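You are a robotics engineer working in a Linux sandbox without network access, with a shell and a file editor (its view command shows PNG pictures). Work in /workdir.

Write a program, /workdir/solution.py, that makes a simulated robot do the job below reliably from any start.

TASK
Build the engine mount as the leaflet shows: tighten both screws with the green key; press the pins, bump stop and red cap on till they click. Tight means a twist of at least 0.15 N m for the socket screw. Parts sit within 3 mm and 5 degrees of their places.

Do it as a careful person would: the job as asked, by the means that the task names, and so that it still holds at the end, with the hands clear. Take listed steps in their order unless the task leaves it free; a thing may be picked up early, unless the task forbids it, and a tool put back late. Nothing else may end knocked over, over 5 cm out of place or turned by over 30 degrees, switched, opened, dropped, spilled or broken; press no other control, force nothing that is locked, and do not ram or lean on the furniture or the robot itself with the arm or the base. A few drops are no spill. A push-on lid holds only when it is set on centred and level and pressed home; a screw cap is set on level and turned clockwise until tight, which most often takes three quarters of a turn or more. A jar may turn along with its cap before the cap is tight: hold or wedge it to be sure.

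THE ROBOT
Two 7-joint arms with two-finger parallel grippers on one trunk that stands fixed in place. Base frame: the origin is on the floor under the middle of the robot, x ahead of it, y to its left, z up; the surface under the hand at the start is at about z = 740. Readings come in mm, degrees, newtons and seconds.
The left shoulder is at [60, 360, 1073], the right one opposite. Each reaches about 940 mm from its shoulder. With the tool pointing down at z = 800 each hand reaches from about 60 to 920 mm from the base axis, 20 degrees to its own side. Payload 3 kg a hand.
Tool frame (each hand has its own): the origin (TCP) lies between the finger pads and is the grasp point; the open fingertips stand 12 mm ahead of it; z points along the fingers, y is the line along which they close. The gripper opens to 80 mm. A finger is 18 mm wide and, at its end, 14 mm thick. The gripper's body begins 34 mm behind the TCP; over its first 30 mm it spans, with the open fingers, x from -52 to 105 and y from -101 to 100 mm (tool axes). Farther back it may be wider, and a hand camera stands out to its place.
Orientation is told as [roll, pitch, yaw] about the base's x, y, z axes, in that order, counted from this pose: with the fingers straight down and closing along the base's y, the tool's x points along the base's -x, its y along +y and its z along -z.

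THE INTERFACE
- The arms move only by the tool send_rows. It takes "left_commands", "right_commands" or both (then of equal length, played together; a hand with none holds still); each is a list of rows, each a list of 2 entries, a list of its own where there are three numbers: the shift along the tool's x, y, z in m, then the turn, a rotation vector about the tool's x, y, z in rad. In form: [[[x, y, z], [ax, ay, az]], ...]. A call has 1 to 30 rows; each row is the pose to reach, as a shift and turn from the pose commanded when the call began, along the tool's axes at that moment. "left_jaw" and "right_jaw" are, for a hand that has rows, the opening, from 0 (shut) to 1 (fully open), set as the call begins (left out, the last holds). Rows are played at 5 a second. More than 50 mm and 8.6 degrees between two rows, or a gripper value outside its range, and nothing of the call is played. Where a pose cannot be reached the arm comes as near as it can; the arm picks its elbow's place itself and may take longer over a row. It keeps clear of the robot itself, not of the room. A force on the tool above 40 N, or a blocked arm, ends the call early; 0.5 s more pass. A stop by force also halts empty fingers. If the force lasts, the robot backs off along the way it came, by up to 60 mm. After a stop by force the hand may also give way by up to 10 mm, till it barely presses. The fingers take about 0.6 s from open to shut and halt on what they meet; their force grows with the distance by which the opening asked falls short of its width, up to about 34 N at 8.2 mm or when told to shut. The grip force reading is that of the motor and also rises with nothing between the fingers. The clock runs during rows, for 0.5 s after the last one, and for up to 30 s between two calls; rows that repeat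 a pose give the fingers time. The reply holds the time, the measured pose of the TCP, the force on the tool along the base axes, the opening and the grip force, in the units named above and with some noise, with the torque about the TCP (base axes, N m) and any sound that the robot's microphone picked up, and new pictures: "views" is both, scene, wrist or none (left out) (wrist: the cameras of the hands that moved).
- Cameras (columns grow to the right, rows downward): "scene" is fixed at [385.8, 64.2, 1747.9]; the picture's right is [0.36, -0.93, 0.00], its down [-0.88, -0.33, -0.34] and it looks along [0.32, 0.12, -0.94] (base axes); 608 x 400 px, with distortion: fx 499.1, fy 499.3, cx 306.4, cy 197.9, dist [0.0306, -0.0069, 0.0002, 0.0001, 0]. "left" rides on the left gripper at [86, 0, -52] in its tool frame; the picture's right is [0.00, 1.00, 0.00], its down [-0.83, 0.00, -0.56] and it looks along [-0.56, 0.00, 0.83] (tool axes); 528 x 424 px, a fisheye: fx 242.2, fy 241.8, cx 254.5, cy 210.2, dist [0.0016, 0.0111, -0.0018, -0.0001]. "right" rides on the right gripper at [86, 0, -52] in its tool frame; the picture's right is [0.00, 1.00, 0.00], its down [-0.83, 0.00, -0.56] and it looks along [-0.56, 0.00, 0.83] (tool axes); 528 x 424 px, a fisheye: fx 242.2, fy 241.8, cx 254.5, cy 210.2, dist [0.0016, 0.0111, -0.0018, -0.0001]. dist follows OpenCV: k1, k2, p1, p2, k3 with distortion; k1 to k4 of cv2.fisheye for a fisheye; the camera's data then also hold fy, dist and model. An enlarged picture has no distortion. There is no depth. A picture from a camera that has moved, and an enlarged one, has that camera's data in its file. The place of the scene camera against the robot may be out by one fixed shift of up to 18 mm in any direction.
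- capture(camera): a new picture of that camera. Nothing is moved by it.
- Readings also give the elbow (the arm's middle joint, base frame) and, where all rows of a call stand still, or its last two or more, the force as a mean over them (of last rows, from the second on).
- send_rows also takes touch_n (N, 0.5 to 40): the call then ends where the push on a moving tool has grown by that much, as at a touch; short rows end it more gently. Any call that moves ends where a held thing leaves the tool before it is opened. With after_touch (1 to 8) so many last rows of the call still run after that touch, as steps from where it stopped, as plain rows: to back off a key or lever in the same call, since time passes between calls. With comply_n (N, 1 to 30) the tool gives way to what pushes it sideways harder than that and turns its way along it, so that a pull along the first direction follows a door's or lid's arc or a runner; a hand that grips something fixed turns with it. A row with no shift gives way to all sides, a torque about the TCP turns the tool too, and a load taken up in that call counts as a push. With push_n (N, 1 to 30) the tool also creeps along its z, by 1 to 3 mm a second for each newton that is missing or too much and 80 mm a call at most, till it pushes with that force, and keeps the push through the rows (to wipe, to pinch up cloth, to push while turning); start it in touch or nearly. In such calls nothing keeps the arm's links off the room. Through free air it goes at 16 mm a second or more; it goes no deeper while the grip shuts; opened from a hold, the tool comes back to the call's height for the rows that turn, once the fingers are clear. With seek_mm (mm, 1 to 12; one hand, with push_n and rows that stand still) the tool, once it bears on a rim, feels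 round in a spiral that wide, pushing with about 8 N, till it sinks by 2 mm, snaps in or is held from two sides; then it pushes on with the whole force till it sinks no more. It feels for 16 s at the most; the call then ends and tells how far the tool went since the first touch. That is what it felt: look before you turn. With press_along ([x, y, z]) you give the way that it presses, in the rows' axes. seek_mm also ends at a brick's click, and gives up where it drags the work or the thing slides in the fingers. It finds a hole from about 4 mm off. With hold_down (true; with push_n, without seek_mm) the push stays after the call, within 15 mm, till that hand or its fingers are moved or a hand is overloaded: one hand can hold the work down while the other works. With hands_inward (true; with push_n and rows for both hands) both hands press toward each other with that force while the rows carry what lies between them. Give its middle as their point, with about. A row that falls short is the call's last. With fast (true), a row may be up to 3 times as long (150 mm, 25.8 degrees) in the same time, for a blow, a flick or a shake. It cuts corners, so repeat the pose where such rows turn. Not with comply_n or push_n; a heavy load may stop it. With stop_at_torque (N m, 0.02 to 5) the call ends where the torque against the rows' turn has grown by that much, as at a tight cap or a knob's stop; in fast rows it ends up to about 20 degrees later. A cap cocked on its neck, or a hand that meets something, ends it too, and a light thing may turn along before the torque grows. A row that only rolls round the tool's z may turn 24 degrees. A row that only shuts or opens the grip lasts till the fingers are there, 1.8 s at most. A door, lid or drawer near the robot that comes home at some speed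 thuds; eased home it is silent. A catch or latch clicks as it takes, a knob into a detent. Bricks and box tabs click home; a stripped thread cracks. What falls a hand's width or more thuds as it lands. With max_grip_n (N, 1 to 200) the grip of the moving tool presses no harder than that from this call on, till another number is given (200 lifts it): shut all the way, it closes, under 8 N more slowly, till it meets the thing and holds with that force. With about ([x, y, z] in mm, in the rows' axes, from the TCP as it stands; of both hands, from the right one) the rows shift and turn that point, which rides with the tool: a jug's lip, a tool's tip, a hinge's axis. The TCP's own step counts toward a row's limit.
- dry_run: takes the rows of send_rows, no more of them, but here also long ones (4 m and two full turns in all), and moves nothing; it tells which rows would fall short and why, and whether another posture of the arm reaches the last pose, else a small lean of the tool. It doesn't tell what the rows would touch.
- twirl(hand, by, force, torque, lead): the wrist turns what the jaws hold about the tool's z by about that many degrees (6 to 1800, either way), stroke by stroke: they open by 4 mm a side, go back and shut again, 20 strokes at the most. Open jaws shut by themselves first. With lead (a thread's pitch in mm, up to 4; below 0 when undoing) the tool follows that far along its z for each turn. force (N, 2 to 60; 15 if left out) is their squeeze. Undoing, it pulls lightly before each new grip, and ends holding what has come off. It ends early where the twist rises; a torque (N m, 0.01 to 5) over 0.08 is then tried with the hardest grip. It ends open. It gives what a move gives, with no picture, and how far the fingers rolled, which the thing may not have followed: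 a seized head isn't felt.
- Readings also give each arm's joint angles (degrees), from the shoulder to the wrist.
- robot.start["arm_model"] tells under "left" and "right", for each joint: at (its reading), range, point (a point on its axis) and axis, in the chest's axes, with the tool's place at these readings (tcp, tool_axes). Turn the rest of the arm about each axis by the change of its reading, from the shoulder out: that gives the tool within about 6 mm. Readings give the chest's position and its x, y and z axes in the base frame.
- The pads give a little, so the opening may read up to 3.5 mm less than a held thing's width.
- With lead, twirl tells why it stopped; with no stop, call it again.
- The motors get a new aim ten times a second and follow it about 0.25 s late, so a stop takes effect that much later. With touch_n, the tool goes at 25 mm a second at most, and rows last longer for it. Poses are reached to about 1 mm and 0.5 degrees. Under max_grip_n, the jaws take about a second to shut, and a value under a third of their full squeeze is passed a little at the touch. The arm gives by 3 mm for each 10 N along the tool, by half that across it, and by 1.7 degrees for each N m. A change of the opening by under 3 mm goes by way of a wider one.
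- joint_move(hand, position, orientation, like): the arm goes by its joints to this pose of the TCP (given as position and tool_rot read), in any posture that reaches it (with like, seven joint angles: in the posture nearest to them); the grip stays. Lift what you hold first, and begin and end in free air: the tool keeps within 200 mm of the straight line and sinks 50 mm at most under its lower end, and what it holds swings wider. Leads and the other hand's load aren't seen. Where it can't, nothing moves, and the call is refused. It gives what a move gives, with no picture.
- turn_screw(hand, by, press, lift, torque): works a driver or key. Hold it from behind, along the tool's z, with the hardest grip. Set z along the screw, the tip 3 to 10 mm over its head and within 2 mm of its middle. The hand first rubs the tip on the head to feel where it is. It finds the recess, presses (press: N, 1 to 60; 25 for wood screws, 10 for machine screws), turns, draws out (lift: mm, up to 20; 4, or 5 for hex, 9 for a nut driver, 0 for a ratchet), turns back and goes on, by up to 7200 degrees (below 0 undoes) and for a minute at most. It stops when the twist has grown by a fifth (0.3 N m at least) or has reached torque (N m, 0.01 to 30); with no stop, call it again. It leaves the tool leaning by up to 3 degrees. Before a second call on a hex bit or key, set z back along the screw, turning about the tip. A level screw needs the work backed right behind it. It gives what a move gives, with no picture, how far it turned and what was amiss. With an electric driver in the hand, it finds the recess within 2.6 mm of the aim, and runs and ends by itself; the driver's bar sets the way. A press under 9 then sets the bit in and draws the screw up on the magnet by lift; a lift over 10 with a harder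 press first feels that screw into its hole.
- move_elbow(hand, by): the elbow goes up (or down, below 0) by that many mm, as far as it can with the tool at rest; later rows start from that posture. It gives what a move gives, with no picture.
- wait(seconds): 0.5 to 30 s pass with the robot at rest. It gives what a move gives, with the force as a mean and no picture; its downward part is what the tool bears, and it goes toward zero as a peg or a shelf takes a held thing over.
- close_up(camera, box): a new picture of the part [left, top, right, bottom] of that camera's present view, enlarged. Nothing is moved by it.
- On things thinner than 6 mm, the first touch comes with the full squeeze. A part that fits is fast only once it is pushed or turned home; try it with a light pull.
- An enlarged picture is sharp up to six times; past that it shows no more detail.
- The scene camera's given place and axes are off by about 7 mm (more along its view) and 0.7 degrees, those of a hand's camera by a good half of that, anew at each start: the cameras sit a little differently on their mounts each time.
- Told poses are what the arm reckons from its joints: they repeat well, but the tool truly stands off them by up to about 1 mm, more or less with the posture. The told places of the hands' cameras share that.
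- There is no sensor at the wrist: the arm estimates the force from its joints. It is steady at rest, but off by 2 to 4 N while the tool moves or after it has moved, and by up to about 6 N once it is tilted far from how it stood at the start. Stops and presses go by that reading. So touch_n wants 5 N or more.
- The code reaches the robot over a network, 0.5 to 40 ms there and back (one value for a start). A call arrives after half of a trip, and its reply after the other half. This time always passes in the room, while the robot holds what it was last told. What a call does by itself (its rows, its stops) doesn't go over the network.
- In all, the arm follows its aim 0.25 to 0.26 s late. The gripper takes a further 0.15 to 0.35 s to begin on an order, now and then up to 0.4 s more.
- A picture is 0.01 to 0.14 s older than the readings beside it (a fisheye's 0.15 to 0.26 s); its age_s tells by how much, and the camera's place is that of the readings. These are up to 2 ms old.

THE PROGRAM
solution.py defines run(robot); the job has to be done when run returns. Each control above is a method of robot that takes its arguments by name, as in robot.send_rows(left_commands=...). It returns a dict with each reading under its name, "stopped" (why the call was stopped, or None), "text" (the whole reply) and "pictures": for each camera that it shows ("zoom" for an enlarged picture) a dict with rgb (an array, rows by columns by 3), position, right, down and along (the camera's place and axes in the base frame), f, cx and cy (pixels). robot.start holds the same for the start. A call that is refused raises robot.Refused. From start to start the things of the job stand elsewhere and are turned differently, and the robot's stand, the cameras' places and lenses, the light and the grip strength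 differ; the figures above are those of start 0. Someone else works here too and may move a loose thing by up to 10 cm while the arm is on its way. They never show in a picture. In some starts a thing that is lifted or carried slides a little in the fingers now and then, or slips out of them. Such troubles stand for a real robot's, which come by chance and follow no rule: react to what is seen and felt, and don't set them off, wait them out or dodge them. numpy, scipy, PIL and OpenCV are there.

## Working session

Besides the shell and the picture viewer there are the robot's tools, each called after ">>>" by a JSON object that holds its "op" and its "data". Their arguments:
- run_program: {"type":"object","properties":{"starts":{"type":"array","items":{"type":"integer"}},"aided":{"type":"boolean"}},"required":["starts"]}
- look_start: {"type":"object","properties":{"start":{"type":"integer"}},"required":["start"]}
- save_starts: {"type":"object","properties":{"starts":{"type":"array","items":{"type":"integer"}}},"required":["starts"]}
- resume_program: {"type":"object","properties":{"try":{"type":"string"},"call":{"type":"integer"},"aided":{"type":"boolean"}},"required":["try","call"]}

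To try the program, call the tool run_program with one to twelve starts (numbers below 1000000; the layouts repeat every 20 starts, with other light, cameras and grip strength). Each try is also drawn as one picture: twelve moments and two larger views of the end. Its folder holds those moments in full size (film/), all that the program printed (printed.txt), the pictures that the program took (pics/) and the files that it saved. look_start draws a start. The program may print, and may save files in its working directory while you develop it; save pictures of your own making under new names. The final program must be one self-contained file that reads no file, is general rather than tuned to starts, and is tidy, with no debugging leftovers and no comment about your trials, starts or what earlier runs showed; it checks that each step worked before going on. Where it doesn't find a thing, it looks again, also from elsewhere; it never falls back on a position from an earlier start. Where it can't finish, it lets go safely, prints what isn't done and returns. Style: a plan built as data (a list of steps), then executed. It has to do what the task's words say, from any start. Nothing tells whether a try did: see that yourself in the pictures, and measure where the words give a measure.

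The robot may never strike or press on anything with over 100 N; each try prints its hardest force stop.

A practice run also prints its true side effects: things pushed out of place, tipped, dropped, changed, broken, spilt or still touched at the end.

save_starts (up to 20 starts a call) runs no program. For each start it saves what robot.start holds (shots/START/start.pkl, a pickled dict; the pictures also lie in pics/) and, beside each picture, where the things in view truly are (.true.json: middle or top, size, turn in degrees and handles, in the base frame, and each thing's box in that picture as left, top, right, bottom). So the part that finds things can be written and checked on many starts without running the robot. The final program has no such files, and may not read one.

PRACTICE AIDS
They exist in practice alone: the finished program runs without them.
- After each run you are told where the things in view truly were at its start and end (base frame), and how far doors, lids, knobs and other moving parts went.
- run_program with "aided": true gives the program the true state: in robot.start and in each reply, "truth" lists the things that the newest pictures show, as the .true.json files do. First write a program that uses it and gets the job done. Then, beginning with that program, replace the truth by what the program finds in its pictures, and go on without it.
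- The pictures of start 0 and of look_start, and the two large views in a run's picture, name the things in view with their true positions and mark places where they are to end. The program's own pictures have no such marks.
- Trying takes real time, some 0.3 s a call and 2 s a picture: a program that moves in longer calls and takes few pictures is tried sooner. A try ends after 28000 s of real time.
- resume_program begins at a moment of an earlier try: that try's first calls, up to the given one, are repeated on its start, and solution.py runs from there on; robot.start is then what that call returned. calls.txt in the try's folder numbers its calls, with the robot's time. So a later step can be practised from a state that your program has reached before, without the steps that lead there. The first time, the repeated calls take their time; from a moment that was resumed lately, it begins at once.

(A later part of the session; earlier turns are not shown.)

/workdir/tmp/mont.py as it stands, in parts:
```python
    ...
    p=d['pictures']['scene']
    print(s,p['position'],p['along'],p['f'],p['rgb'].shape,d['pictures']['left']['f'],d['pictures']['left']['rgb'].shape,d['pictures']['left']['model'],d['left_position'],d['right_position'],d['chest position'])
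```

```bash
cd /workdir; ls -R runs/003_start4; cat runs/003_start4/calls.txt; grep -h -A8 '"mount foot"' shots/4/pics/*.true.json | head; python3 -c "
import json
for s in (4,5):
  for k in ['scene','left','right']:
    for t in json.load(open(f'/workdir/shots/{s}/pics/000_{k}.true.json'))['things']:
        if 'foot' in t['name']: print(t)
"
```

```text
runs/003_start4:
calls.txt
film
film.png
pics
printed.txt
solution.py

runs/003_start4/film:
00_0s.png
01_0s.png
02_0s.png
03_0s.png
04_0s.png
05_0s.png
06_0s.png
07_0s.png
08_0s.png
09_0s.png
10_0s.png
11_0s.png

runs/003_start4/pics:
000_left.json
000_left.png
000_right.json
000_right.png
000_scene.json
000_scene.png
001_zoom.json
001_zoom.png
002_zoom.json
002_zoom.png
003_zoom.json
003_zoom.png
004_zoom.json
004_zoom.png
005_zoom.json
005_zoom.png
006_zoom.json
006_zoom.png
007_zoom.json
007_zoom.png
1 0.0 s close_up
2 0.0 s close_up
3 0.1 s close_up
4 0.1 s close_up
5 0.1 s close_up
6 0.1 s close_up
7 0.1 s close_up
{"time_s": 0.0, "things": [{"name": "rubber ring", "centre": [599.0, 98.0, 745.0], "size": [40.0, 40.0, 10.0], "yaw": -104.0, "tilt": 0, "foot_top_z": [740.0, 750.0], "box": [266, 206, 288, 226]}, {"name": "rubber ring", "centre": [740.0, 37.0, 745.0], "size": [40.0, 40.0, 10.0], "yaw": -41.0, "tilt": 0, "foot_top_z": [740.0, 750.0], "box": [238, 259, 256, 273]}, {"name": "rubber ring", "centre": [714.0, 116.0, 745.0], "size": [40.0, 40.0, 10.0], "yaw": 124.0, "tilt": 0, "foot_top_z": [740.0, 750.0], "box": [272, 251, 291, 266]}, {"name": "rubber ring", "centre": [862.0, -19.0, 745.0], "size": [40.0, 40.0, 10.0], "yaw": -73.0, "tilt": 0, "foot_top_z": [740.0, 750.0], "box": [220, 290, 235, 302]}, {"name": "mount bush", "centre": [863.0, 43.0, 756.0], "size": [28.0, 28.0, 32.0], "yaw": -100.0, "tilt":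 0, "foot_top_z": [740.0, 772.0], "box": [245, 292, 256, 307]}, {"name": "mount bush", "centre": [646.0, 170.0, 756.0], "size": [28.0, 28.0, 32.0], "yaw": -119.0, "tilt": 0, "foot_top_z": [740.0, 772.0], "box": [302, 228, 318, 248]}, {"name": "cast mount arm", "centre": [620.0, -95.0, 756.0], "size": [134.0, 93.0, 32.0], "yaw": 97.0, "tilt": 0, "foot_top_z": [740.0, 772.0], "box": [144, 203, 214, 247]}, {"name": "ribbed top plate", "centre": [624.0, -410.0, 748.0], "size": [132.0, 38.0, 17.0], "yaw": -83.0, "tilt": 0, "foot_top_z": [740.0, 757.0], "box": [51, 214, 91, 234]}, {"name": "socket screw", "centre": [714.0, -341.0, 754.0], "size": [13.0, 13.0, 20.0], "yaw": -90.0, "tilt": 0, "foot_top_z": [744.0, 764.0]}, {"name": "socket screw", "centre": [714.0, -385.0, 754.0], "size": [13.0, 13.0, 20.0], "yaw": -90.0, "tilt": 0, "foot_top_z": [744.0, 764.0]}, {"name": "locating pin", "centre": [714.0, -429.0, 761.0], "size": [13.0, 13.0, 29.0], "yaw": -90.0, "tilt": 0, "foot_top_z": [746.0, 775.0], "box": [71, 251, 78, 260]}, {"name": "locating pin", "centre": [762.0, -385.0, 761.0], "size": [13.0, 13.0, 29.0], "yaw": -90.0, "tilt": 0, "foot_top_z": [746.0, 775.0], "box": [90, 264, 97, 273]}, {"name": "orange bump stop", "centre": [762.0, -341.0, 761.0], "size": [26.0, 26.0, 31.0], "yaw": -90.0, "tilt": 0, "foot_top_z": [746.0, 777.0], "box": [100, 264, 111, 276]}, {"name": "red thread cap", "centre": [736.0, -26.0, 750.0], "size": [15.0, 15.0, 21.0], "yaw": -39.0, "tilt": 0, "foot_top_z": [740.0, 761.0], "box": [216, 260, 223, 271]}, {"name": "green t-handle key", "centre": [858.0, -380.0, 792.0], "size": [70.0, 18.0, 96.0], "yaw": -90.0, "tilt": 0, "foot_top_z": [744.0, 840.0], "box": [86, 288, 111, 315]}, {"name": "mount foot", "centre": [818.0, -160.0, 782.0], "size": [170.0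, 56.0, 60.0], "yaw": -90.0, "tilt": 0, "foot_top_z": [752.0, 812.0], "box": [166, 279, 207, 309]}]}
--
{"time_s": 0.0, "things": [{"name": "rubber ring", "centre": [599.0, 98.0, 745.0], "size": [40.0, 40.0, 10.0], "yaw": -104.0, "tilt": 0, "foot_top_z": [740.0, 750.0], "box": [467, 165, 484, 187]}, {"name": "rubber ring", "centre": [740.0, 37.0, 745.0], "size": [40.0, 40.0, 10.0], "yaw": -41.0, "tilt": 0, "foot_top_z": [740.0, 750.0], "box": [423, 226, 440, 243]}, {"name": "rubber ring", "centre": [714.0, 116.0, 745.0], "size": [40.0, 40.0, 10.0], "yaw": 124.0, "tilt": 0, "foot_top_z": [740.0, 750.0], "box": [453, 215, 468, 232]}, {"name": "rubber ring", "centre": [862.0, -19.0, 745.0], "size": [40.0, 40.0, 10.0], "yaw": -73.0, "tilt": 0, "foot_top_z": [740.0, 750.0], "box": [384, 269, 401, 283]}, {"name": "mount bush", "centre": [863.0, 43.0, 756.0], "size": [28.0, 28.0, 32.0], "yaw": -100.0, "tilt": 0, "foot_top_z": [740.0, 772.0], "box": [405, 267, 423, 286]}, {"name": "mount bush", "centre": [646.0, 170.0, 756.0], "size": [28.0, 28.0, 32.0], "yaw": -119.0, "tilt": 0, "foot_top_z": [740.0, 772.0], "box": [480, 190, 498, 209]}, {"name": "cast mount arm", "centre": [620.0, -95.0, 756.0], "size": [134.0, 93.0, 32.0], "yaw": 97.0, "tilt": 0, "foot_top_z": [740.0, 772.0], "box": [362, 147, 445, 210]}, {"name": "ribbed top plate", "centre": [624.0, -410.0, 748.0], "size": [132.0, 38.0, 17.0], "yaw": -83.0, "tilt": 0, "foot_top_z": [740.0, 757.0], "box": [159, 161, 251, 197]}, {"name": "socket screw", "centre": [714.0, -341.0, 754.0], "size": [13.0, 13.0, 20.0], "yaw": -90.0, "tilt": 0, "foot_top_z": [744.0, 764.0], "box": [248, 229, 256, 240]}, {"name": "socket screw", "centre": [714.0, -385.0, 754.0], "size": [13.0, 13.0, 20.0], "yaw": -90.0, "tilt": 0, "foot_top_z": [744.0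, 764.0], "box": [220, 229, 229, 239]}, {"name": "locating pin", "centre": [714.0, -429.0, 761.0], "size": [13.0, 13.0, 29.0], "yaw": -90.0, "tilt": 0, "foot_top_z": [746.0, 775.0], "box": [193, 229, 202, 242]}, {"name": "locating pin", "centre": [762.0, -385.0, 761.0], "size": [13.0, 13.0, 29.0], "yaw": -90.0, "tilt": 0, "foot_top_z": [746.0, 775.0], "box": [223, 251, 231, 263]}, {"name": "orange bump stop", "centre": [762.0, -341.0, 761.0], "size": [26.0, 26.0, 31.0], "yaw": -90.0, "tilt": 0, "foot_top_z": [746.0, 777.0], "box": [244, 248, 260, 266]}, {"name": "red thread cap", "centre": [736.0, -26.0, 750.0], "size": [15.0, 15.0, 21.0], "yaw": -39.0, "tilt": 0, "foot_top_z": [740.0, 761.0], "box": [406, 230, 417, 241]}, {"name": "green t-handle key", "centre": [858.0, -380.0, 792.0], "size": [70.0, 18.0, 96.0], "yaw": -90.0, "tilt": 0, "foot_top_z": [744.0, 840.0], "box": [210, 291, 250, 325]}, {"name": "mount foot", "centre": [818.0, -160.0, 782.0], "size": [170.0, 56.0, 60.0], "yaw": -90.0, "tilt": 0, "foot_top_z": [752.0, 812.0], "box": [299, 258, 385, 300]}]}
--
{"time_s": 0.0, "things": [{"name": "rubber ring", "centre": [599.0, 98.0, 745.0], "size": [40.0, 40.0, 10.0], "yaw": -104.0, "tilt": 0, "foot_top_z": [740.0, 750.0], "box": [239, 322, 263, 347]}, {"name": "rubber ring", "centre": [740.0, 37.0, 745.0], "size": [40.0, 40.0, 10.0], "yaw": -41.0, "tilt": 0, "foot_top_z": [740.0, 750.0], "box": [215, 249, 237, 270]}, {"name": "rubber ring", "centre": [714.0, 116.0, 745.0], "size": [40.0, 40.0, 10.0], "yaw": 124.0, "tilt": 0, "foot_top_z": [740.0, 750.0], "box": [190, 286, 213, 309]}, {"name": "rubber ring", "centre": [862.0, -19.0, 745.0], "size": [40.0, 40.0, 10.0], "yaw": -73.0, "tilt": 0, "foot_top_z": [740.0, 750.0], "box": [198, 195, 219, 213]}, {"name":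 "mount bush", "centre": [863.0, 43.0, 756.0], "size": [28.0, 28.0, 32.0], "yaw": -100.0, "tilt": 0, "foot_top_z": [740.0, 772.0], "box": [174, 209, 192, 230]}, {"name": "mount bush", "centre": [646.0, 170.0, 756.0], "size": [28.0, 28.0, 32.0], "yaw": -119.0, "tilt": 0, "foot_top_z": [740.0, 772.0], "box": [189, 332, 210, 355]}, {"name": "cast mount arm", "centre": [620.0, -95.0, 756.0], "size": [134.0, 93.0, 32.0], "yaw": 97.0, "tilt": 0, "foot_top_z": [740.0, 772.0], "box": [281, 219, 346, 292]}, {"name": "ribbed top plate", "centre": [624.0, -410.0, 748.0], "size": [132.0, 38.0, 17.0], "yaw": -83.0, "tilt": 0, "foot_top_z": [740.0, 757.0]}, {"name": "socket screw", "centre": [714.0, -341.0, 754.0], "size": [13.0, 13.0, 20.0], "yaw": -90.0, "tilt": 0, "foot_top_z": [744.0, 764.0], "box": [364, 148, 371, 155]}, {"name": "socket screw", "centre": [714.0, -385.0, 754.0], "size": [13.0, 13.0, 20.0], "yaw": -90.0, "tilt": 0, "foot_top_z": [744.0, 764.0], "box": [378, 137, 384, 144]}, {"name": "locating pin", "centre": [714.0, -429.0, 761.0], "size": [13.0, 13.0, 29.0], "yaw": -90.0, "tilt": 0, "foot_top_z": [746.0, 775.0], "box": [391, 124, 397, 133]}, {"name": "locating pin", "centre": [762.0, -385.0, 761.0], "size": [13.0, 13.0, 29.0], "yaw": -90.0, "tilt": 0, "foot_top_z": [746.0, 775.0], "box": [361, 123, 368, 132]}, {"name": "orange bump stop", "centre": [762.0, -341.0, 761.0], "size": [26.0, 26.0, 31.0], "yaw": -90.0, "tilt": 0, "foot_top_z": [746.0, 777.0], "box": [345, 132, 357, 146]}, {"name": "red thread cap", "centre": [736.0, -26.0, 750.0], "size": [15.0, 15.0, 21.0], "yaw": -39.0, "tilt": 0, "foot_top_z": [740.0, 761.0], "box": [248, 234, 257, 245]}, {"name": "green t-handle key", "centre": [858.0, -380.0, 792.0], "size": [70.0, 18.0, 96.0], "yaw": -90.0, "tilt":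 0, "foot_top_z": [744.0, 840.0], "box": [319, 73, 346, 106]}, {"name": "mount foot", "centre": [818.0, -160.0, 782.0], "size": [170.0, 56.0, 60.0], "yaw": -90.0, "tilt": 0, "foot_top_z": [752.0, 812.0], "box": [234, 142, 311, 206]}]}
{'name': 'mount foot', 'centre': [818.0, -160.0, 782.0], 'size': [170.0, 56.0, 60.0], 'yaw': -90.0, 'tilt': 0, 'foot_top_z': [752.0, 812.0], 'box': [234, 142, 311, 206]}
{'name': 'mount foot', 'centre': [818.0, -160.0, 782.0], 'size': [170.0, 56.0, 60.0], 'yaw': -90.0, 'tilt': 0, 'foot_top_z': [752.0, 812.0], 'box': [166, 279, 207, 309]}
{'name': 'mount foot', 'centre': [818.0, -160.0, 782.0], 'size': [170.0, 56.0, 60.0], 'yaw': -90.0, 'tilt': 0, 'foot_top_z': [752.0, 812.0], 'box': [299, 258, 385, 300]}
{'name': 'mount foot', 'centre': [818.0, -110.0, 782.0], 'size': [170.0, 56.0, 60.0], 'yaw': -90.0, 'tilt': 0, 'foot_top_z': [752.0, 812.0], 'box': [248, 124, 328, 206]}
{'name': 'mount foot', 'centre': [818.0, -110.0, 782.0], 'size': [170.0, 56.0, 60.0], 'yaw': -90.0, 'tilt': 0, 'foot_top_z': [752.0, 812.0], 'box': [113, 229, 186, 263]}
{'name': 'mount foot', 'centre': [818.0, -110.0, 782.0], 'size': [170.0, 56.0, 60.0], 'yaw': -90.0, 'tilt': 0, 'foot_top_z': [752.0, 812.0], 'box': [290, 261, 373, 301]}
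```

```bash
cd /workdir; cat > tmp/tile.py <<'E'
import sys, cv2, numpy as np
out=sys.argv[1]; cols=int(sys.argv[2]); sc=float(sys.argv[3]); fs=sys.argv[4:]
ims=[]
for f in fs:
    im=cv2.imread(f); im=cv2.resize(im,None,fx=sc,fy=sc,interpolation=cv2.INTER_CUBIC if sc>1 else cv2.INTER_AREA)
    cv2.putText(im,f.split('/')[-1][:-4],(4,14),0,0.45,(0,255,255),1); ims.append(im)
h=max(i.shape[0] for i in ims); w=max(i.shape[1] for i in ims)
rows=(len(ims)+cols-1)//cols
M=np.zeros((rows*h,cols*w,3),np.uint8)
for k,i in enumerate(ims): M[k//cols*h:k//cols*h+i.shape[0],k%cols*w:k%cols*w+i.shape[1]]=i
cv2.imwrite(out,M)
E
python3 tmp/tile.py tmp/a.png 2 1.5 runs/003_start4/pics/00[2-7]_zoom.png
```

```text
(no output)
```

View /workdir/tmp/a.png

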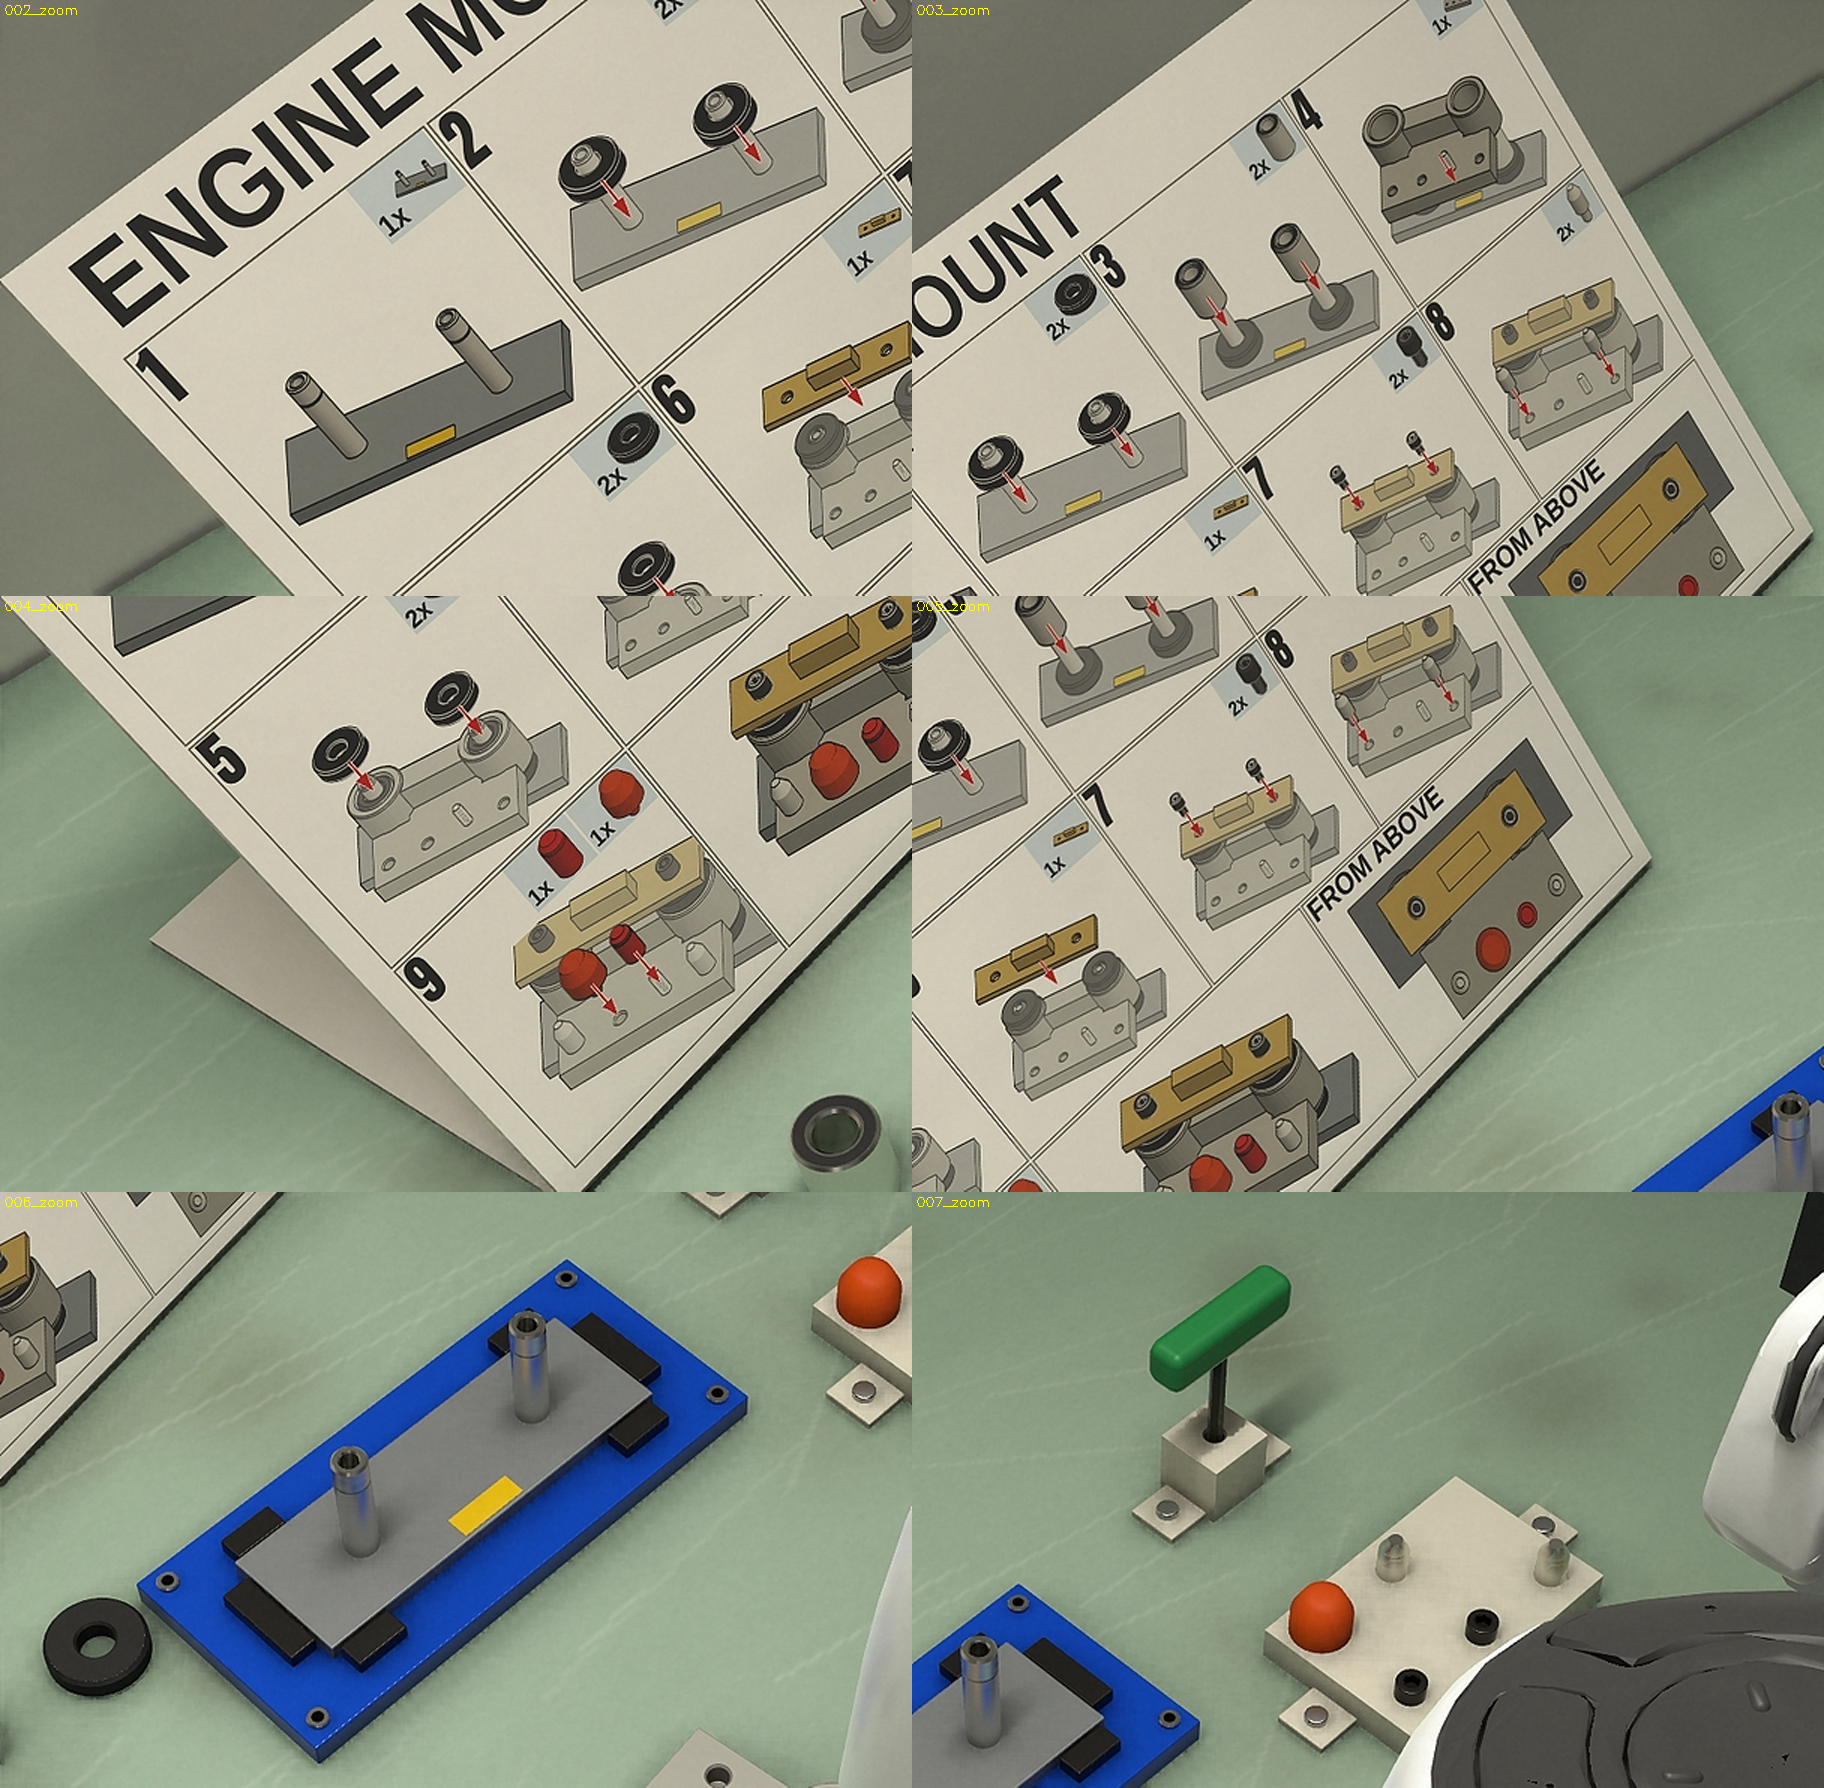

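```bash
cd /workdir; cat > solution.py <<'E'
import numpy as np, cv2
from scipy.spatial.transform import Rotation as Rot
R0=np.diag([-1.,1,-1])
def run(robot):
    s=robot.start
    for hand in ('left','right'):
        p=np.array(s[hand+'_position'])
        for tgt in ([818,85,830],[818,-5,830],[818,-5,920],[858,-180,830],[926,260,750],[818,-205,830],[868,-15,920]):
            d=R0.T@(np.array(tgt)-p)/1000
            try:
                r=robot.dry_run(**{hand+'_commands':[[d.tolist(),[0,0,0]]]})
                print(hand,tgt,r['text'], list(r.keys()))
            except robot.Refused as e: print(hand,tgt,'refused',e)
    p=np.array(s['right_position'])
    r=robot.joint_move(hand='right',position=[818,-5,950],orientation=[0,0,0])
    print(r['text'])
E
```

```text
(no output)
```

>>> {"op": "run_program", "data": {"starts": [0]}}

```text
start 0: the program crashed; ended at 0 s after 15 calls; force stops 0; side effects: none; picture: runs/004_start0/film.png
truly, at the start (base frame, mm): rubber ring middle [714.0, 412.0, 745.0], turned 179.0 degrees; rubber ring middle [802.0, 332.0, 745.0], turned -106.0 degrees; rubber ring middle [705.0, 180.0, 745.0], turned 38.0 degrees; rubber ring middle [598.0, 114.0, 745.0], turned 134.0 degrees; mount bush middle [737.0, -17.0, 756.0], turned 106.0 degrees; mount bush middle [735.0, 247.0, 756.0], turned 118.0 degrees; cast mount arm middle [645.0, -9.0, 756.0], turned 98.0 degrees; ribbed top plate middle [628.0, -232.0, 748.0], turned 42.0 degrees; socket screw middle [714.0, -141.0, 754.0], turned -90.0 degrees; socket screw middle [714.0, -185.0, 754.0], turned -90.0 degrees; locating pin middle [714.0, -229.0, 761.0], turned -90.0 degrees; locating pin middle [762.0, -185.0, 761.0], turned -90.0 degrees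; orange bump stop middle [762.0, -141.0, 761.0], turned -90.0 degrees; red thread cap middle [803.0, -155.0, 750.0], turned 82.0 degrees; green t-handle key middle [858.0, -180.0, 792.0], turned -90.0 degrees
truly, at the end (base frame, mm): rubber ring middle [714.0, 412.0, 745.0], turned 179.0 degrees; rubber ring middle [802.0, 332.0, 745.0], turned -106.0 degrees; rubber ring middle [705.0, 180.0, 745.0], turned 38.0 degrees; rubber ring middle [598.0, 114.0, 745.0], turned 134.0 degrees; mount bush middle [737.0, -17.0, 756.0], turned 106.0 degrees; mount bush middle [735.0, 247.0, 756.0], turned 118.0 degrees; cast mount arm middle [645.0, -9.0, 756.0], turned 98.0 degrees; ribbed top plate middle [628.0, -232.0, 748.0], turned 42.0 degrees; socket screw middle [714.0, -141.0, 754.0], turned -90.0 degrees; socket screw middle [714.0, -185.0, 754.0], turned -90.0 degrees; locating pin middle [714.0, -229.0, 761.0], turned -90.0 degrees; locating pin middle [762.0, -185.0, 761.0], turned -90.0 degrees; orange bump stop middle [762.0, -141.0, 761.0], turned -90.0 degrees; red thread cap middle [803.0, -155.0, 750.0], turned 82.0 degrees; green t-handle key middle [858.0, -180.0, 792.0], turned -90.0 degrees
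 [868, -15, 920] left hand would fall short: row 1 (row 1: the arm is stretched; short by 93.0 mm and 0.0 degrees; no clear posture reaches the last pose from here) ['stopped', 'text', 'left hand would fall short', 'pictures']
right [818, 85, 830] right hand would fall short: row 1 (row 1: the arm is stretched; short by 84.0 mm and 0.0 degrees; no clear posture reaches the last pose from here) ['stopped', 'text', 'right hand would fall short', 'pictures']
right [818, -5, 830] right hand would fall short: row 1 (row 1: the arm is stretched; short by 35.0 mm and 0.0 degrees; no clear posture reaches the last pose from here) ['stopped', 'text', 'right hand would fall short', 'pictures']
right [818, -5, 920] right hand would fall short: row 1 (row 1: the arm is stretched; short by 35.0 mm and 0.0 degrees; no clear posture reaches the last pose from here; it does with the tool turned by [21.0, -21.0, 0.0] degrees about the base axes) ['stopped', 'text', 'right hand would fall short', 'pictures']
right [858, -180, 830] right hand would fall short: row 1 (row 1: the arm is stretched; short by 13.0 mm and 0.0 degrees; no clear posture reaches the last pose from here; it does with the tool turned by [21.0, -21.0, 0.0] degrees about the base axes) ['stopped', 'text', 'right hand would fall short', 'pictures']
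right [926, 260, 750] right hand would fall short: row 1 (row 1: the arm is stretched; short by 299.0 mm and 0.0 degrees; no clear posture reaches the last pose from here) ['stopped', 'text', 'right hand would fall short', 'pictures']
right [818, -205, 830] every row is in reach ['stopped', 'text', 'every row is in reach', 'pictures']
right [868, -15, 920] right hand would fall short: row 1 (row 1: the arm is stretched; short by 79.0 mm and 0.0 degrees; no clear posture reaches the last pose from here) ['stopped', 'text', 'right hand would fall short', 'pictures']
Traceback (most recent call last):
  File "solution.py", line 15, in run
    r=robot.joint_move(hand='right',position=[818,-5,950],orientation=[0,0,0])
Refused: it found no way there; nothing moved
```

```bash
mkdir -p /workdir/dev; cd /workdir; cat > dev/lib.py <<'E'
import numpy as np, cv2, pickle
from scipy.spatial.transform import Rotation as Rot
R0=np.diag([-1.,1,-1]); Z=np.array([0,0,1.])
SH={'left':np.array([60,360,1073.]),'right':np.array([60,-360,1073.])}
def rpy2R(r): return Rot.from_euler('xyz',r,degrees=True).as_matrix()@R0
def ct2R(c,t):
    c,t=np.radians([c,t]); u=np.array([np.cos(c),np.sin(c),0])
    x=u*np.cos(t)+Z*np.sin(t); z=u*np.sin(t)-Z*np.cos(t)
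    return np.column_stack([x,np.cross(z,x),z])
def az(hand,p): d=np.array(p)-SH[hand]; return np.degrees(np.arctan2(d[1],d[0]))
def flip(hand,p): return az(hand,p)+(360 if hand=='right' else 0)
class Arm:
    def __init__(s,robot,hand,c=180.,t=0.):
        s.r=robot; s.h=hand; s.last=robot.start
        s.p=np.array(s.last[hand+'_position'],float); s.R=rpy2R(s.last[hand+'_tool_rot']); s.c=c; s.t=t
    def meas(s): return np.array(s.last[s.h+'_position']),rpy2R(s.last[s.h+'_tool_rot'])
    def play(s,poses,jaw=None,**kw):
        for i in range(0,len(poses),30):
            ch=poses[i:i+30]
            rows=[[(s.R.T@(p-s.p)/1000).tolist(),Rot.from_matrix(s.R.T@R).as_rotvec().tolist()] for p,R in ch]
            a={s.h+'_commands':rows}
            if jaw is not None: a[s.h+'_jaw']=jaw/80
            s.last=r=s.r.send_rows(**a,**kw)
            s.p,s.R=ch[-1]
            if r['stopped']:
                print('STOP',r['stopped']); s.p,s.R=s.meas(); break
        return r
    def go(s,p,c=None,t=None,step=40,astep=7,hold=0,**kw):
        p=np.array(p,float); c=s.c if c is None else c; t=s.t if t is None else t
        n=int(max(1,np.ceil(np.linalg.norm(p-s.p)/step),np.ceil(np.hypot(c-s.c,t-s.t)/astep)))
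        poses=[(s.p+(p-s.p)*k/n,ct2R(s.c+(c-s.c)*k/n,s.t+(t-s.t)*k/n)) for k in range(1,n+1)]
        poses+=[poses[-1]]*hold
        r=s.play(poses,**kw); s.c,s.t=c,t
        return r
    def rep(s,tag=''):
        p,R=s.meas(); L=s.last
        print(tag,s.h,'t',L['time_s'],'p',p,'err',np.round(p-s.p,1),'rot',np.round(Rot.from_matrix(R@s.R.T).as_rotvec(degrees=True),2),'F',L[s.h+'_contact_force'],'M',L[s.h+'_moment'],'w',L[s.h+'_width'],L[s.h+'_finger_force'],'q',L[s.h+'_joint angles'],{k:v for k,v in L.items() if k not in('text','pictures','time_s','truth','chest position','chest axes') and not k.startswith(('left_','right_')) and v})
def proj(cam,P):
    P=np.atleast_2d(P)-np.array(cam['position']); q=P@np.column_stack([cam['right'],cam['down'],cam['along']])
    m=cam.get('model'); fy=cam.get('fy',cam['f'])
    if m=='fisheye':
        r=np.hypot(q[:,0],q[:,1])+1e-12; th=np.arctan2(r,q[:,2]); k=cam['dist']
        d=th*(1+k[0]*th**2+k[1]*th**4+k[2]*th**6+k[3]*th**8)/r; x,y=q[:,0]*d,q[:,1]*d
    else:
        x,y=q[:,0]/q[:,2],q[:,1]/q[:,2]
        if m=='radial':
            k=cam['dist']; r2=x*x+y*y; d=1+k[0]*r2+k[1]*r2**2+k[4]*r2**3
            x,y=x*d+2*k[2]*x*y+k[3]*(r2+2*x*x),y*d+k[2]*(r2+2*y*y)+2*k[3]*x*y
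    return np.column_stack([cam['f']*x+cam['cx'],fy*y+cam['cy']])
def zoom(robot,camname,cam,P,half):
    u,v=proj(cam,P)[0]; H,W=cam['rgb'].shape[:2]
    hv=half*H/W
    box=[int(max(0,u-half)),int(max(0,v-hv)),int(min(W,u+half)),int(min(H,v+hv))]
    r=robot.close_up(camera=camname,box=box); z=r['pictures']['zoom']
    print('zoom',box,r['text'][:80],z['rgb'].shape,z['f'],z['cx'],z['cy'],np.round(z['along'],3),np.round(cam['along'],3))
    return z
E
cat > solution.py <<'E'
import sys; sys.path.insert(0,'/workdir/dev')
from lib import *
def run(robot):
    R=Arm(robot,'right'); L=Arm(robot,'left')
    L.go([450,300,1050]); L.rep()
    R.go([560,-200,950],c=270); R.rep()
    R.go([600,-130,900],c=375,t=30); R.rep()
    def look(p,c,t,targets):
        r=R.go(p,c=c,t=t,hold=2,views='wrist'); R.rep(); cam=r['pictures']['right']
        print({k:v for k,v in cam.items() if k!='rgb'})
        for P,h in targets: zoom(robot,'right',cam,P,h)
    look([600,-130,860],375,30,[([659,-130,760],110)])
    look([580,-341,860],360,30,[([615,-341,750],110)])
    look([700,-370,860],360,30,[([740,-385,760],100)])
    look([780,-160,880],375,30,[([818,-160,780],120),([818,-118,812],44),([746,-99,772],44)])
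    look([620,-10,840],385,30,[([658,0,745],44)])
    look([720,-470,840],350,30,[([751,-480,750],44)])
    pickle.dump(1,open('x.pkl','wb'))
    import os; print(os.getcwd())
E
```

```text
(no output)
```

>>> {"op": "run_program", "data": {"starts": [1]}}

```text
start 1: the program ran to its end; ended at 21 s after 17 calls; force stops 0; side effects: none; picture: runs/005_start1/film.png
truly, at the start (base frame, mm): rubber ring middle [762.0, 39.0, 745.0], turned 105.0 degrees; rubber ring middle [743.0, 121.0, 745.0], turned 176.0 degrees; rubber ring middle [658.0, 0.0, 745.0], turned -46.0 degrees; rubber ring middle [587.0, 9.0, 745.0], turned -18.0 degrees; mount bush middle [746.0, -99.0, 756.0], turned 143.0 degrees; mount bush middle [906.0, -114.0, 756.0], turned -81.0 degrees; cast mount arm middle [659.0, -130.0, 756.0], turned -90.0 degrees; ribbed top plate middle [615.0, -341.0, 748.0], turned -79.0 degrees; socket screw middle [714.0, -341.0, 754.0], turned -90.0 degrees; socket screw middle [714.0, -385.0, 754.0], turned -90.0 degrees; locating pin middle [714.0, -429.0, 761.0], turned -90.0 degrees; locating pin middle [762.0, -385.0, 761.0], turned -90.0 degrees; orange bump stop middle [762.0, -341.0, 761.0], turned -90.0 degrees; red thread cap middle [751.0, -480.0, 750.0], turned -52.0 degrees; green plug middle [770.0, 283.0, 763.0], turned 90.0 degrees; green t-handle key middle [858.0, -380.0, 792.0], turned -90.0 degrees
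truly, at the end (base frame, mm): rubber ring middle [762.0, 39.0, 745.0], turned 105.0 degrees; rubber ring middle [743.0, 121.0, 745.0], turned 176.0 degrees; rubber ring middle [658.0, 0.0, 745.0], turned -46.0 degrees; rubber ring middle [587.0, 9.0, 745.0], turned -18.0 degrees; mount bush middle [746.0, -99.0, 756.0], turned 143.0 degrees; mount bush middle [906.0, -114.0, 756.0], turned -81.0 degrees; cast mount arm middle [659.0, -130.0, 756.0], turned -90.0 degrees; ribbed top plate middle [615.0, -341.0, 748.0], turned -79.0 degrees; socket screw middle [714.0, -341.0, 754.0], turned -90.0 degrees; socket screw middle [714.0, -385.0, 754.0], turned -90.0 degrees; locating pin middle [714.0, -429.0, 761.0], turned -90.0 degrees; locating pin middle [762.0, -385.0, 761.0], turned -90.0 degrees; orange bump stop middle [762.0, -341.0, 761.0], turned -90.0 degrees; red thread cap middle [751.0, -480.0, 750.0], turned -52.0 degrees; green t-handle key middle [858.0, -380.0, 792.0], turned -90.0 degrees; mount foot middle [818.0, -160.0, 782.0], turned -90.0 degrees
, -162.5, -33.0, -10.6] {'right hand out of reach, approached as far as the arm can': 'row 5 (row 5: joint 5, 6 at its end (1 is at the shoulder); short by 29.0 mm and 2.0 degrees)', "right joints allow a turn about the tool's z of": [130.0, -190.0]}
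{'position': array([ 802.9, -211.8,  962.9]), 'right': array([ 0.1855, -0.9826, -0.001 ]), 'down': array([-0.9803, -0.1851,  0.0691]), 'along': array([-0.068 , -0.0118, -0.9977]), 'f': 242.2, 'cx': 254.5, 'cy': 210.2, 'fy': 241.8, 'dist': array([ 0.0016,  0.0111, -0.0018, -0.0001]), 'model': 'fisheye', 'age_s': 0.227}
zoom [72, 66, 312, 258] 1.58 times; it has an f, cx and cy of its own (528, 528, 3) 383.3 422.2 383.3 [-0.068 -0.012 -0.998] [-0.068 -0.012 -0.998]
zoom [81, 113, 169, 184] 3.90 times; it has an f, cx and cy of its own (528, 528, 3) 944.6 877.3 563.7 [-0.068 -0.012 -0.998] [-0.068 -0.012 -0.998]
zoom [74, 199, 162, 269] 4.04 times; it has an f, cx and cy of its own (528, 528, 3) 979.0 921.2 141.7 [-0.068 -0.012 -0.998] [-0.068 -0.012 -0.998]
 right t 17.4 p [607.7 -59.7 832.8] err [-12.3 -49.7  -7.2] rot [ 0.11 -0.49 -4.55] F [0.0, -0.6, -1.6] M [0.17, -0.03, -0.07] w 80.0 0.1 q [44.6, 40.4, -23.4, 98.2, -142.3, -16.3, -23.9] {"right joints allow a turn about the tool's z of": [180.0, -200.0]}
{'position': array([652.6, -41.7, 921.6]), 'right': array([ 0.3498, -0.9368,  0.0016]), 'down': array([-0.9348, -0.349 ,  0.0661]), 'along': array([-0.0613, -0.0246, -0.9978]), 'f': 242.2, 'cx': 254.5, 'cy': 210.2, 'fy': 241.8, 'dist': array([ 0.0016,  0.0111, -0.0018, -0.0001]), 'model': 'fisheye', 'age_s': 0.246}
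zoom [159, 132, 247, 203] 5.43 times; it has an f, cx and cy of its own (528, 528, 3) 1315.8 568.3 516.3 [-0.061 -0.024 -0.998] [-0.061 -0.025 -0.998]
 right t 20.7 p [ 671.5 -526.7  832.6] err [-48.5 -56.7  -7.4] rot [-0.   -0.41 -4.45] F [-0.5, -0.3, -1.9] M [-0.02, -0.02, -0.05] w 80.0 0.0 q [-9.5, 40.5, -14.1, 96.3, -139.8, -17.1, -39.3] {"right joints allow a turn about the tool's z of": [190.0, -190.0]}
{'position': array([ 717.9, -537.7,  921.3]), 'right': array([-0.2496, -0.9684, -0.0014]), 'down': array([-0.9662,  0.249 ,  0.0663]), 'along': array([-0.0638,  0.0179, -0.9978]), 'f': 242.2, 'cx': 254.5, 'cy': 210.2, 'fy': 241.8, 'dist': array([ 0.0016,  0.0111, -0.0018, -0.0001]), 'model': 'fisheye', 'age_s': 0.242}
zoom [124, 135, 212, 206] 4.93 times; it has an f, cx and cy of its own (528, 528, 3) 1194.1 739.5 487.6 [-0.064  0.018 -0.998] [-0.064  0.018 -0.998]
/workdir/runs/005_start1
```

```bash
cd /workdir; grep -v '^{\|^zoom' runs/005_start1/printed.txt | cut -c1-520; ls runs/005_start1/pics/*.png
```

```text
 left t 1.5 p [ 450.3  299.8 1050.3] err [ 0.3 -0.2  0.3] rot [-0.2 -0.1 -0. ] F [-0.8, 0.3, -1.2] M [-0.19, -0.08, 0.05] w 80.0 0.1 q [13.4, -25.7, -4.6, 148.1, -2.1, 57.3, 10.5] {"left joints allow a turn about the tool's z of": [270.0, -160.0]}
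 right t 4.7 p [ 560.  -199.7  950.3] err [0.  0.3 0.3] rot [-0.2  0.1  0.2] F [0.9, 0.1, -2.7] M [-0.11, 0.17, 0.0] w 80.0 0.0 q [11.1, 5.8, 6.7, 130.7, -1.2, 43.7, -71.5] {"right joints allow a turn about the tool's z of": [190.0, -140.0]}
 right t 8.4 p [ 599.7 -129.9  900.2] err [-0.3  0.1  0.2] rot [-0.06 -0.12 -0.15] F [-0.1, 0.3, -0.9] M [0.05, 0.05, -0.06] w 80.0 0.1 q [13.8, 18.0, 1.9, 131.4, -63.0, 1.0, -116.7] {"right joints allow a turn about the tool's z of": [350.0, -100.0]}
 right t 9.5 p [ 599.8 -129.8  860. ] err [-0.2  0.2  0. ] rot [ 0.11 -0.07  0.15] F [0.3, -0.1, -2.4] M [0.07, 0.02, -0.08] w 80.0 0.1 q [24.0, 24.8, -10.2, 126.1, -79.8, -4.0, -98.3] {"right joints allow a turn about the tool's z of": [360.0, -110.0]}
 right t 11.6 p [ 580.1 -340.6  860.5] err [0.1 0.4 0.5] rot [0.09 0.1  0.15] F [1.2, -0.5, -0.7] M [0.04, 0.2, -0.02] w 80.0 0.0 q [-6.9, 19.8, 0.0, 127.5, -128.7, -4.6, -57.3] {"right joints allow a turn about the tool's z of": [220.0, -190.0]}
 right t 13.4 p [ 700.1 -369.6  859.8] err [ 0.1  0.4 -0.2] rot [0.09 0.1  0.35] F [-0.2, 0.6, -2.5] M [-0.06, -0.02, -0.01] w 80.0 0.2 q [17.9, 41.9, -32.8, 97.7, -118.9, -25.6, -54.3] {"right joints allow a turn about the tool's z of": [180.0, -190.0]}
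 right t 15.2 p [ 755.5 -222.1  874.3] err [-24.5 -62.1  -5.7] rot [ 0.15 -0.27 -4.35] F [-0.5, -0.2, -1.9] M [0.02, -0.16, 0.0] w 80.0 0.1 q [17.2, 53.0, -12.7, 65.1, -162.5, -33.0, -10.6] {'right hand out of reach, approached as far as the arm can': 'row 5 (row 5: joint 5, 6 at its end (1 is at the shoulder); short by 29.0 mm and 2.0 degrees)', "right joints allow a turn about the tool's z of": [130.0, -190.0]}
 right t 17.4 p [607.7 -59.7 832.8] err [-12.3 -49.7  -7.2] rot [ 0.11 -0.49 -4.55] F [0.0, -0.6, -1.6] M [0.17, -0.03, -0.07] w 80.0 0.1 q [44.6, 40.4, -23.4, 98.2, -142.3, -16.3, -23.9] {"right joints allow a turn about the tool's z of": [180.0, -200.0]}
 right t 20.7 p [ 671.5 -526.7  832.6] err [-48.5 -56.7  -7.4] rot [-0.   -0.41 -4.45] F [-0.5, -0.3, -1.9] M [-0.02, -0.02, -0.05] w 80.0 0.0 q [-9.5, 40.5, -14.1, 96.3, -139.8, -17.1, -39.3] {"right joints allow a turn about the tool's z of": [190.0, -190.0]}
/workdir/runs/005_start1
runs/005_start1/pics/000_left.png
runs/005_start1/pics/000_right.png
runs/005_start1/pics/000_scene.png
runs/005_start1/pics/005_right.png
runs/005_start1/pics/006_zoom.png
runs/005_start1/pics/007_right.png
runs/005_start1/pics/008_zoom.png
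runs/005_start1/pics/009_right.png
runs/005_start1/pics/011_zoom.png
runs/005_start1/pics/012_right.png
runs/005_start1/pics/013_zoom.png
runs/005_start1/pics/014_zoom.png
runs/005_start1/pics/015_zoom.png
runs/005_start1/pics/016_right.png
runs/005_start1/pics/017_zoom.png
runs/005_start1/pics/018_right.png
runs/005_start1/pics/020_zoom.png
```

View /workdir/runs/005_start1/film.png

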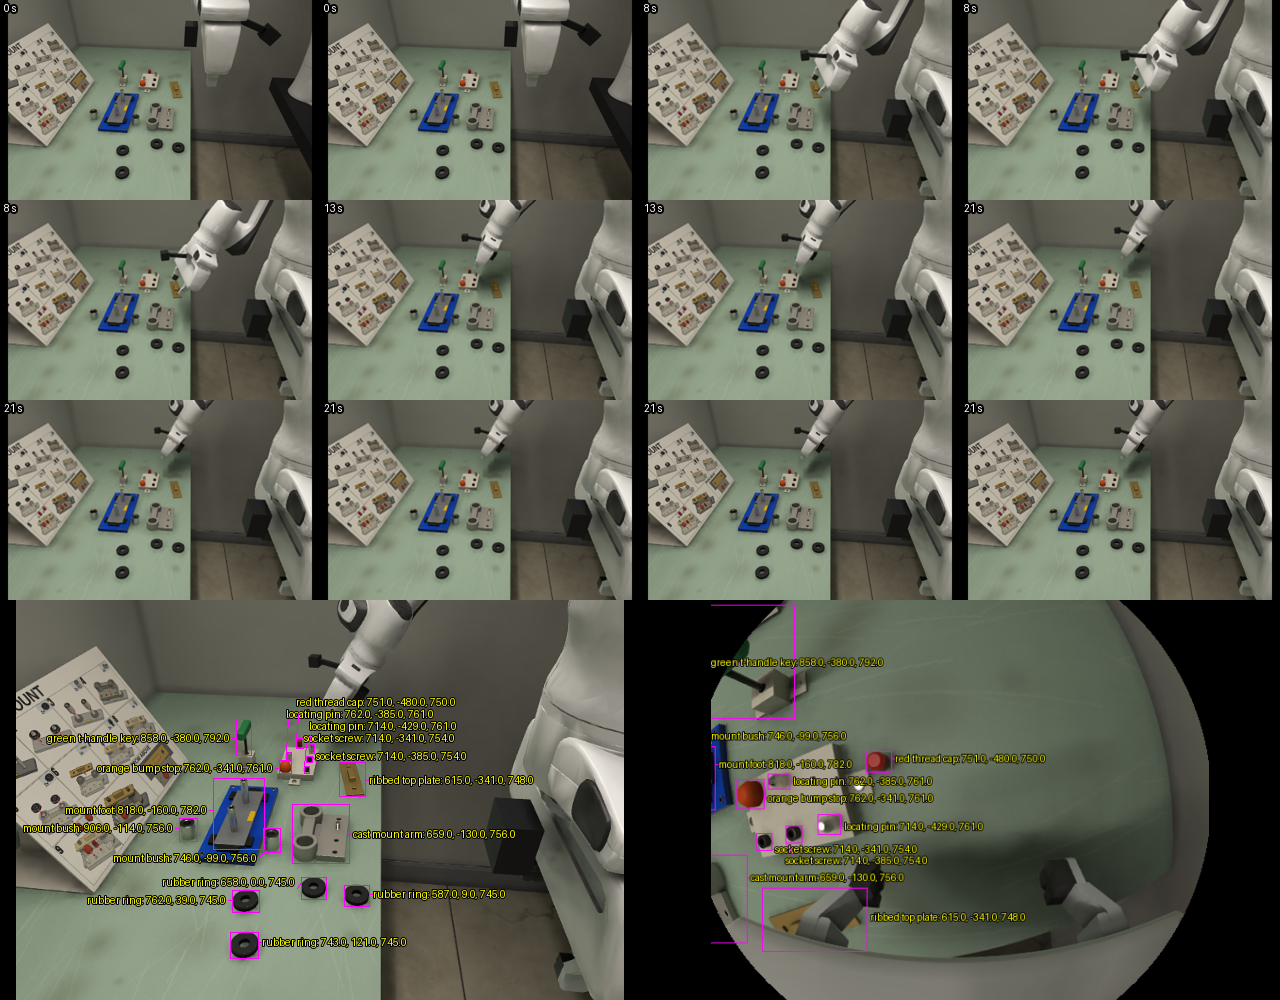

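```bash
cd /workdir; python3 tmp/tile.py tmp/a.png 3 1.1 runs/005_start1/pics/0{06,08,11,13,14,15}_zoom.png; cat runs/005_start1/pics/006_zoom.json
```

```text
{"position": [646.7, -115.9, 948.3], "right": [0.2619, -0.9651, -0.0005], "down": [-0.9625, -0.2612, 0.0729], "along": [-0.0705, -0.0186, -0.9974], "f": 489.5, "cx": 204.0, "cy": 339.6, "age_s": 0.255}
```

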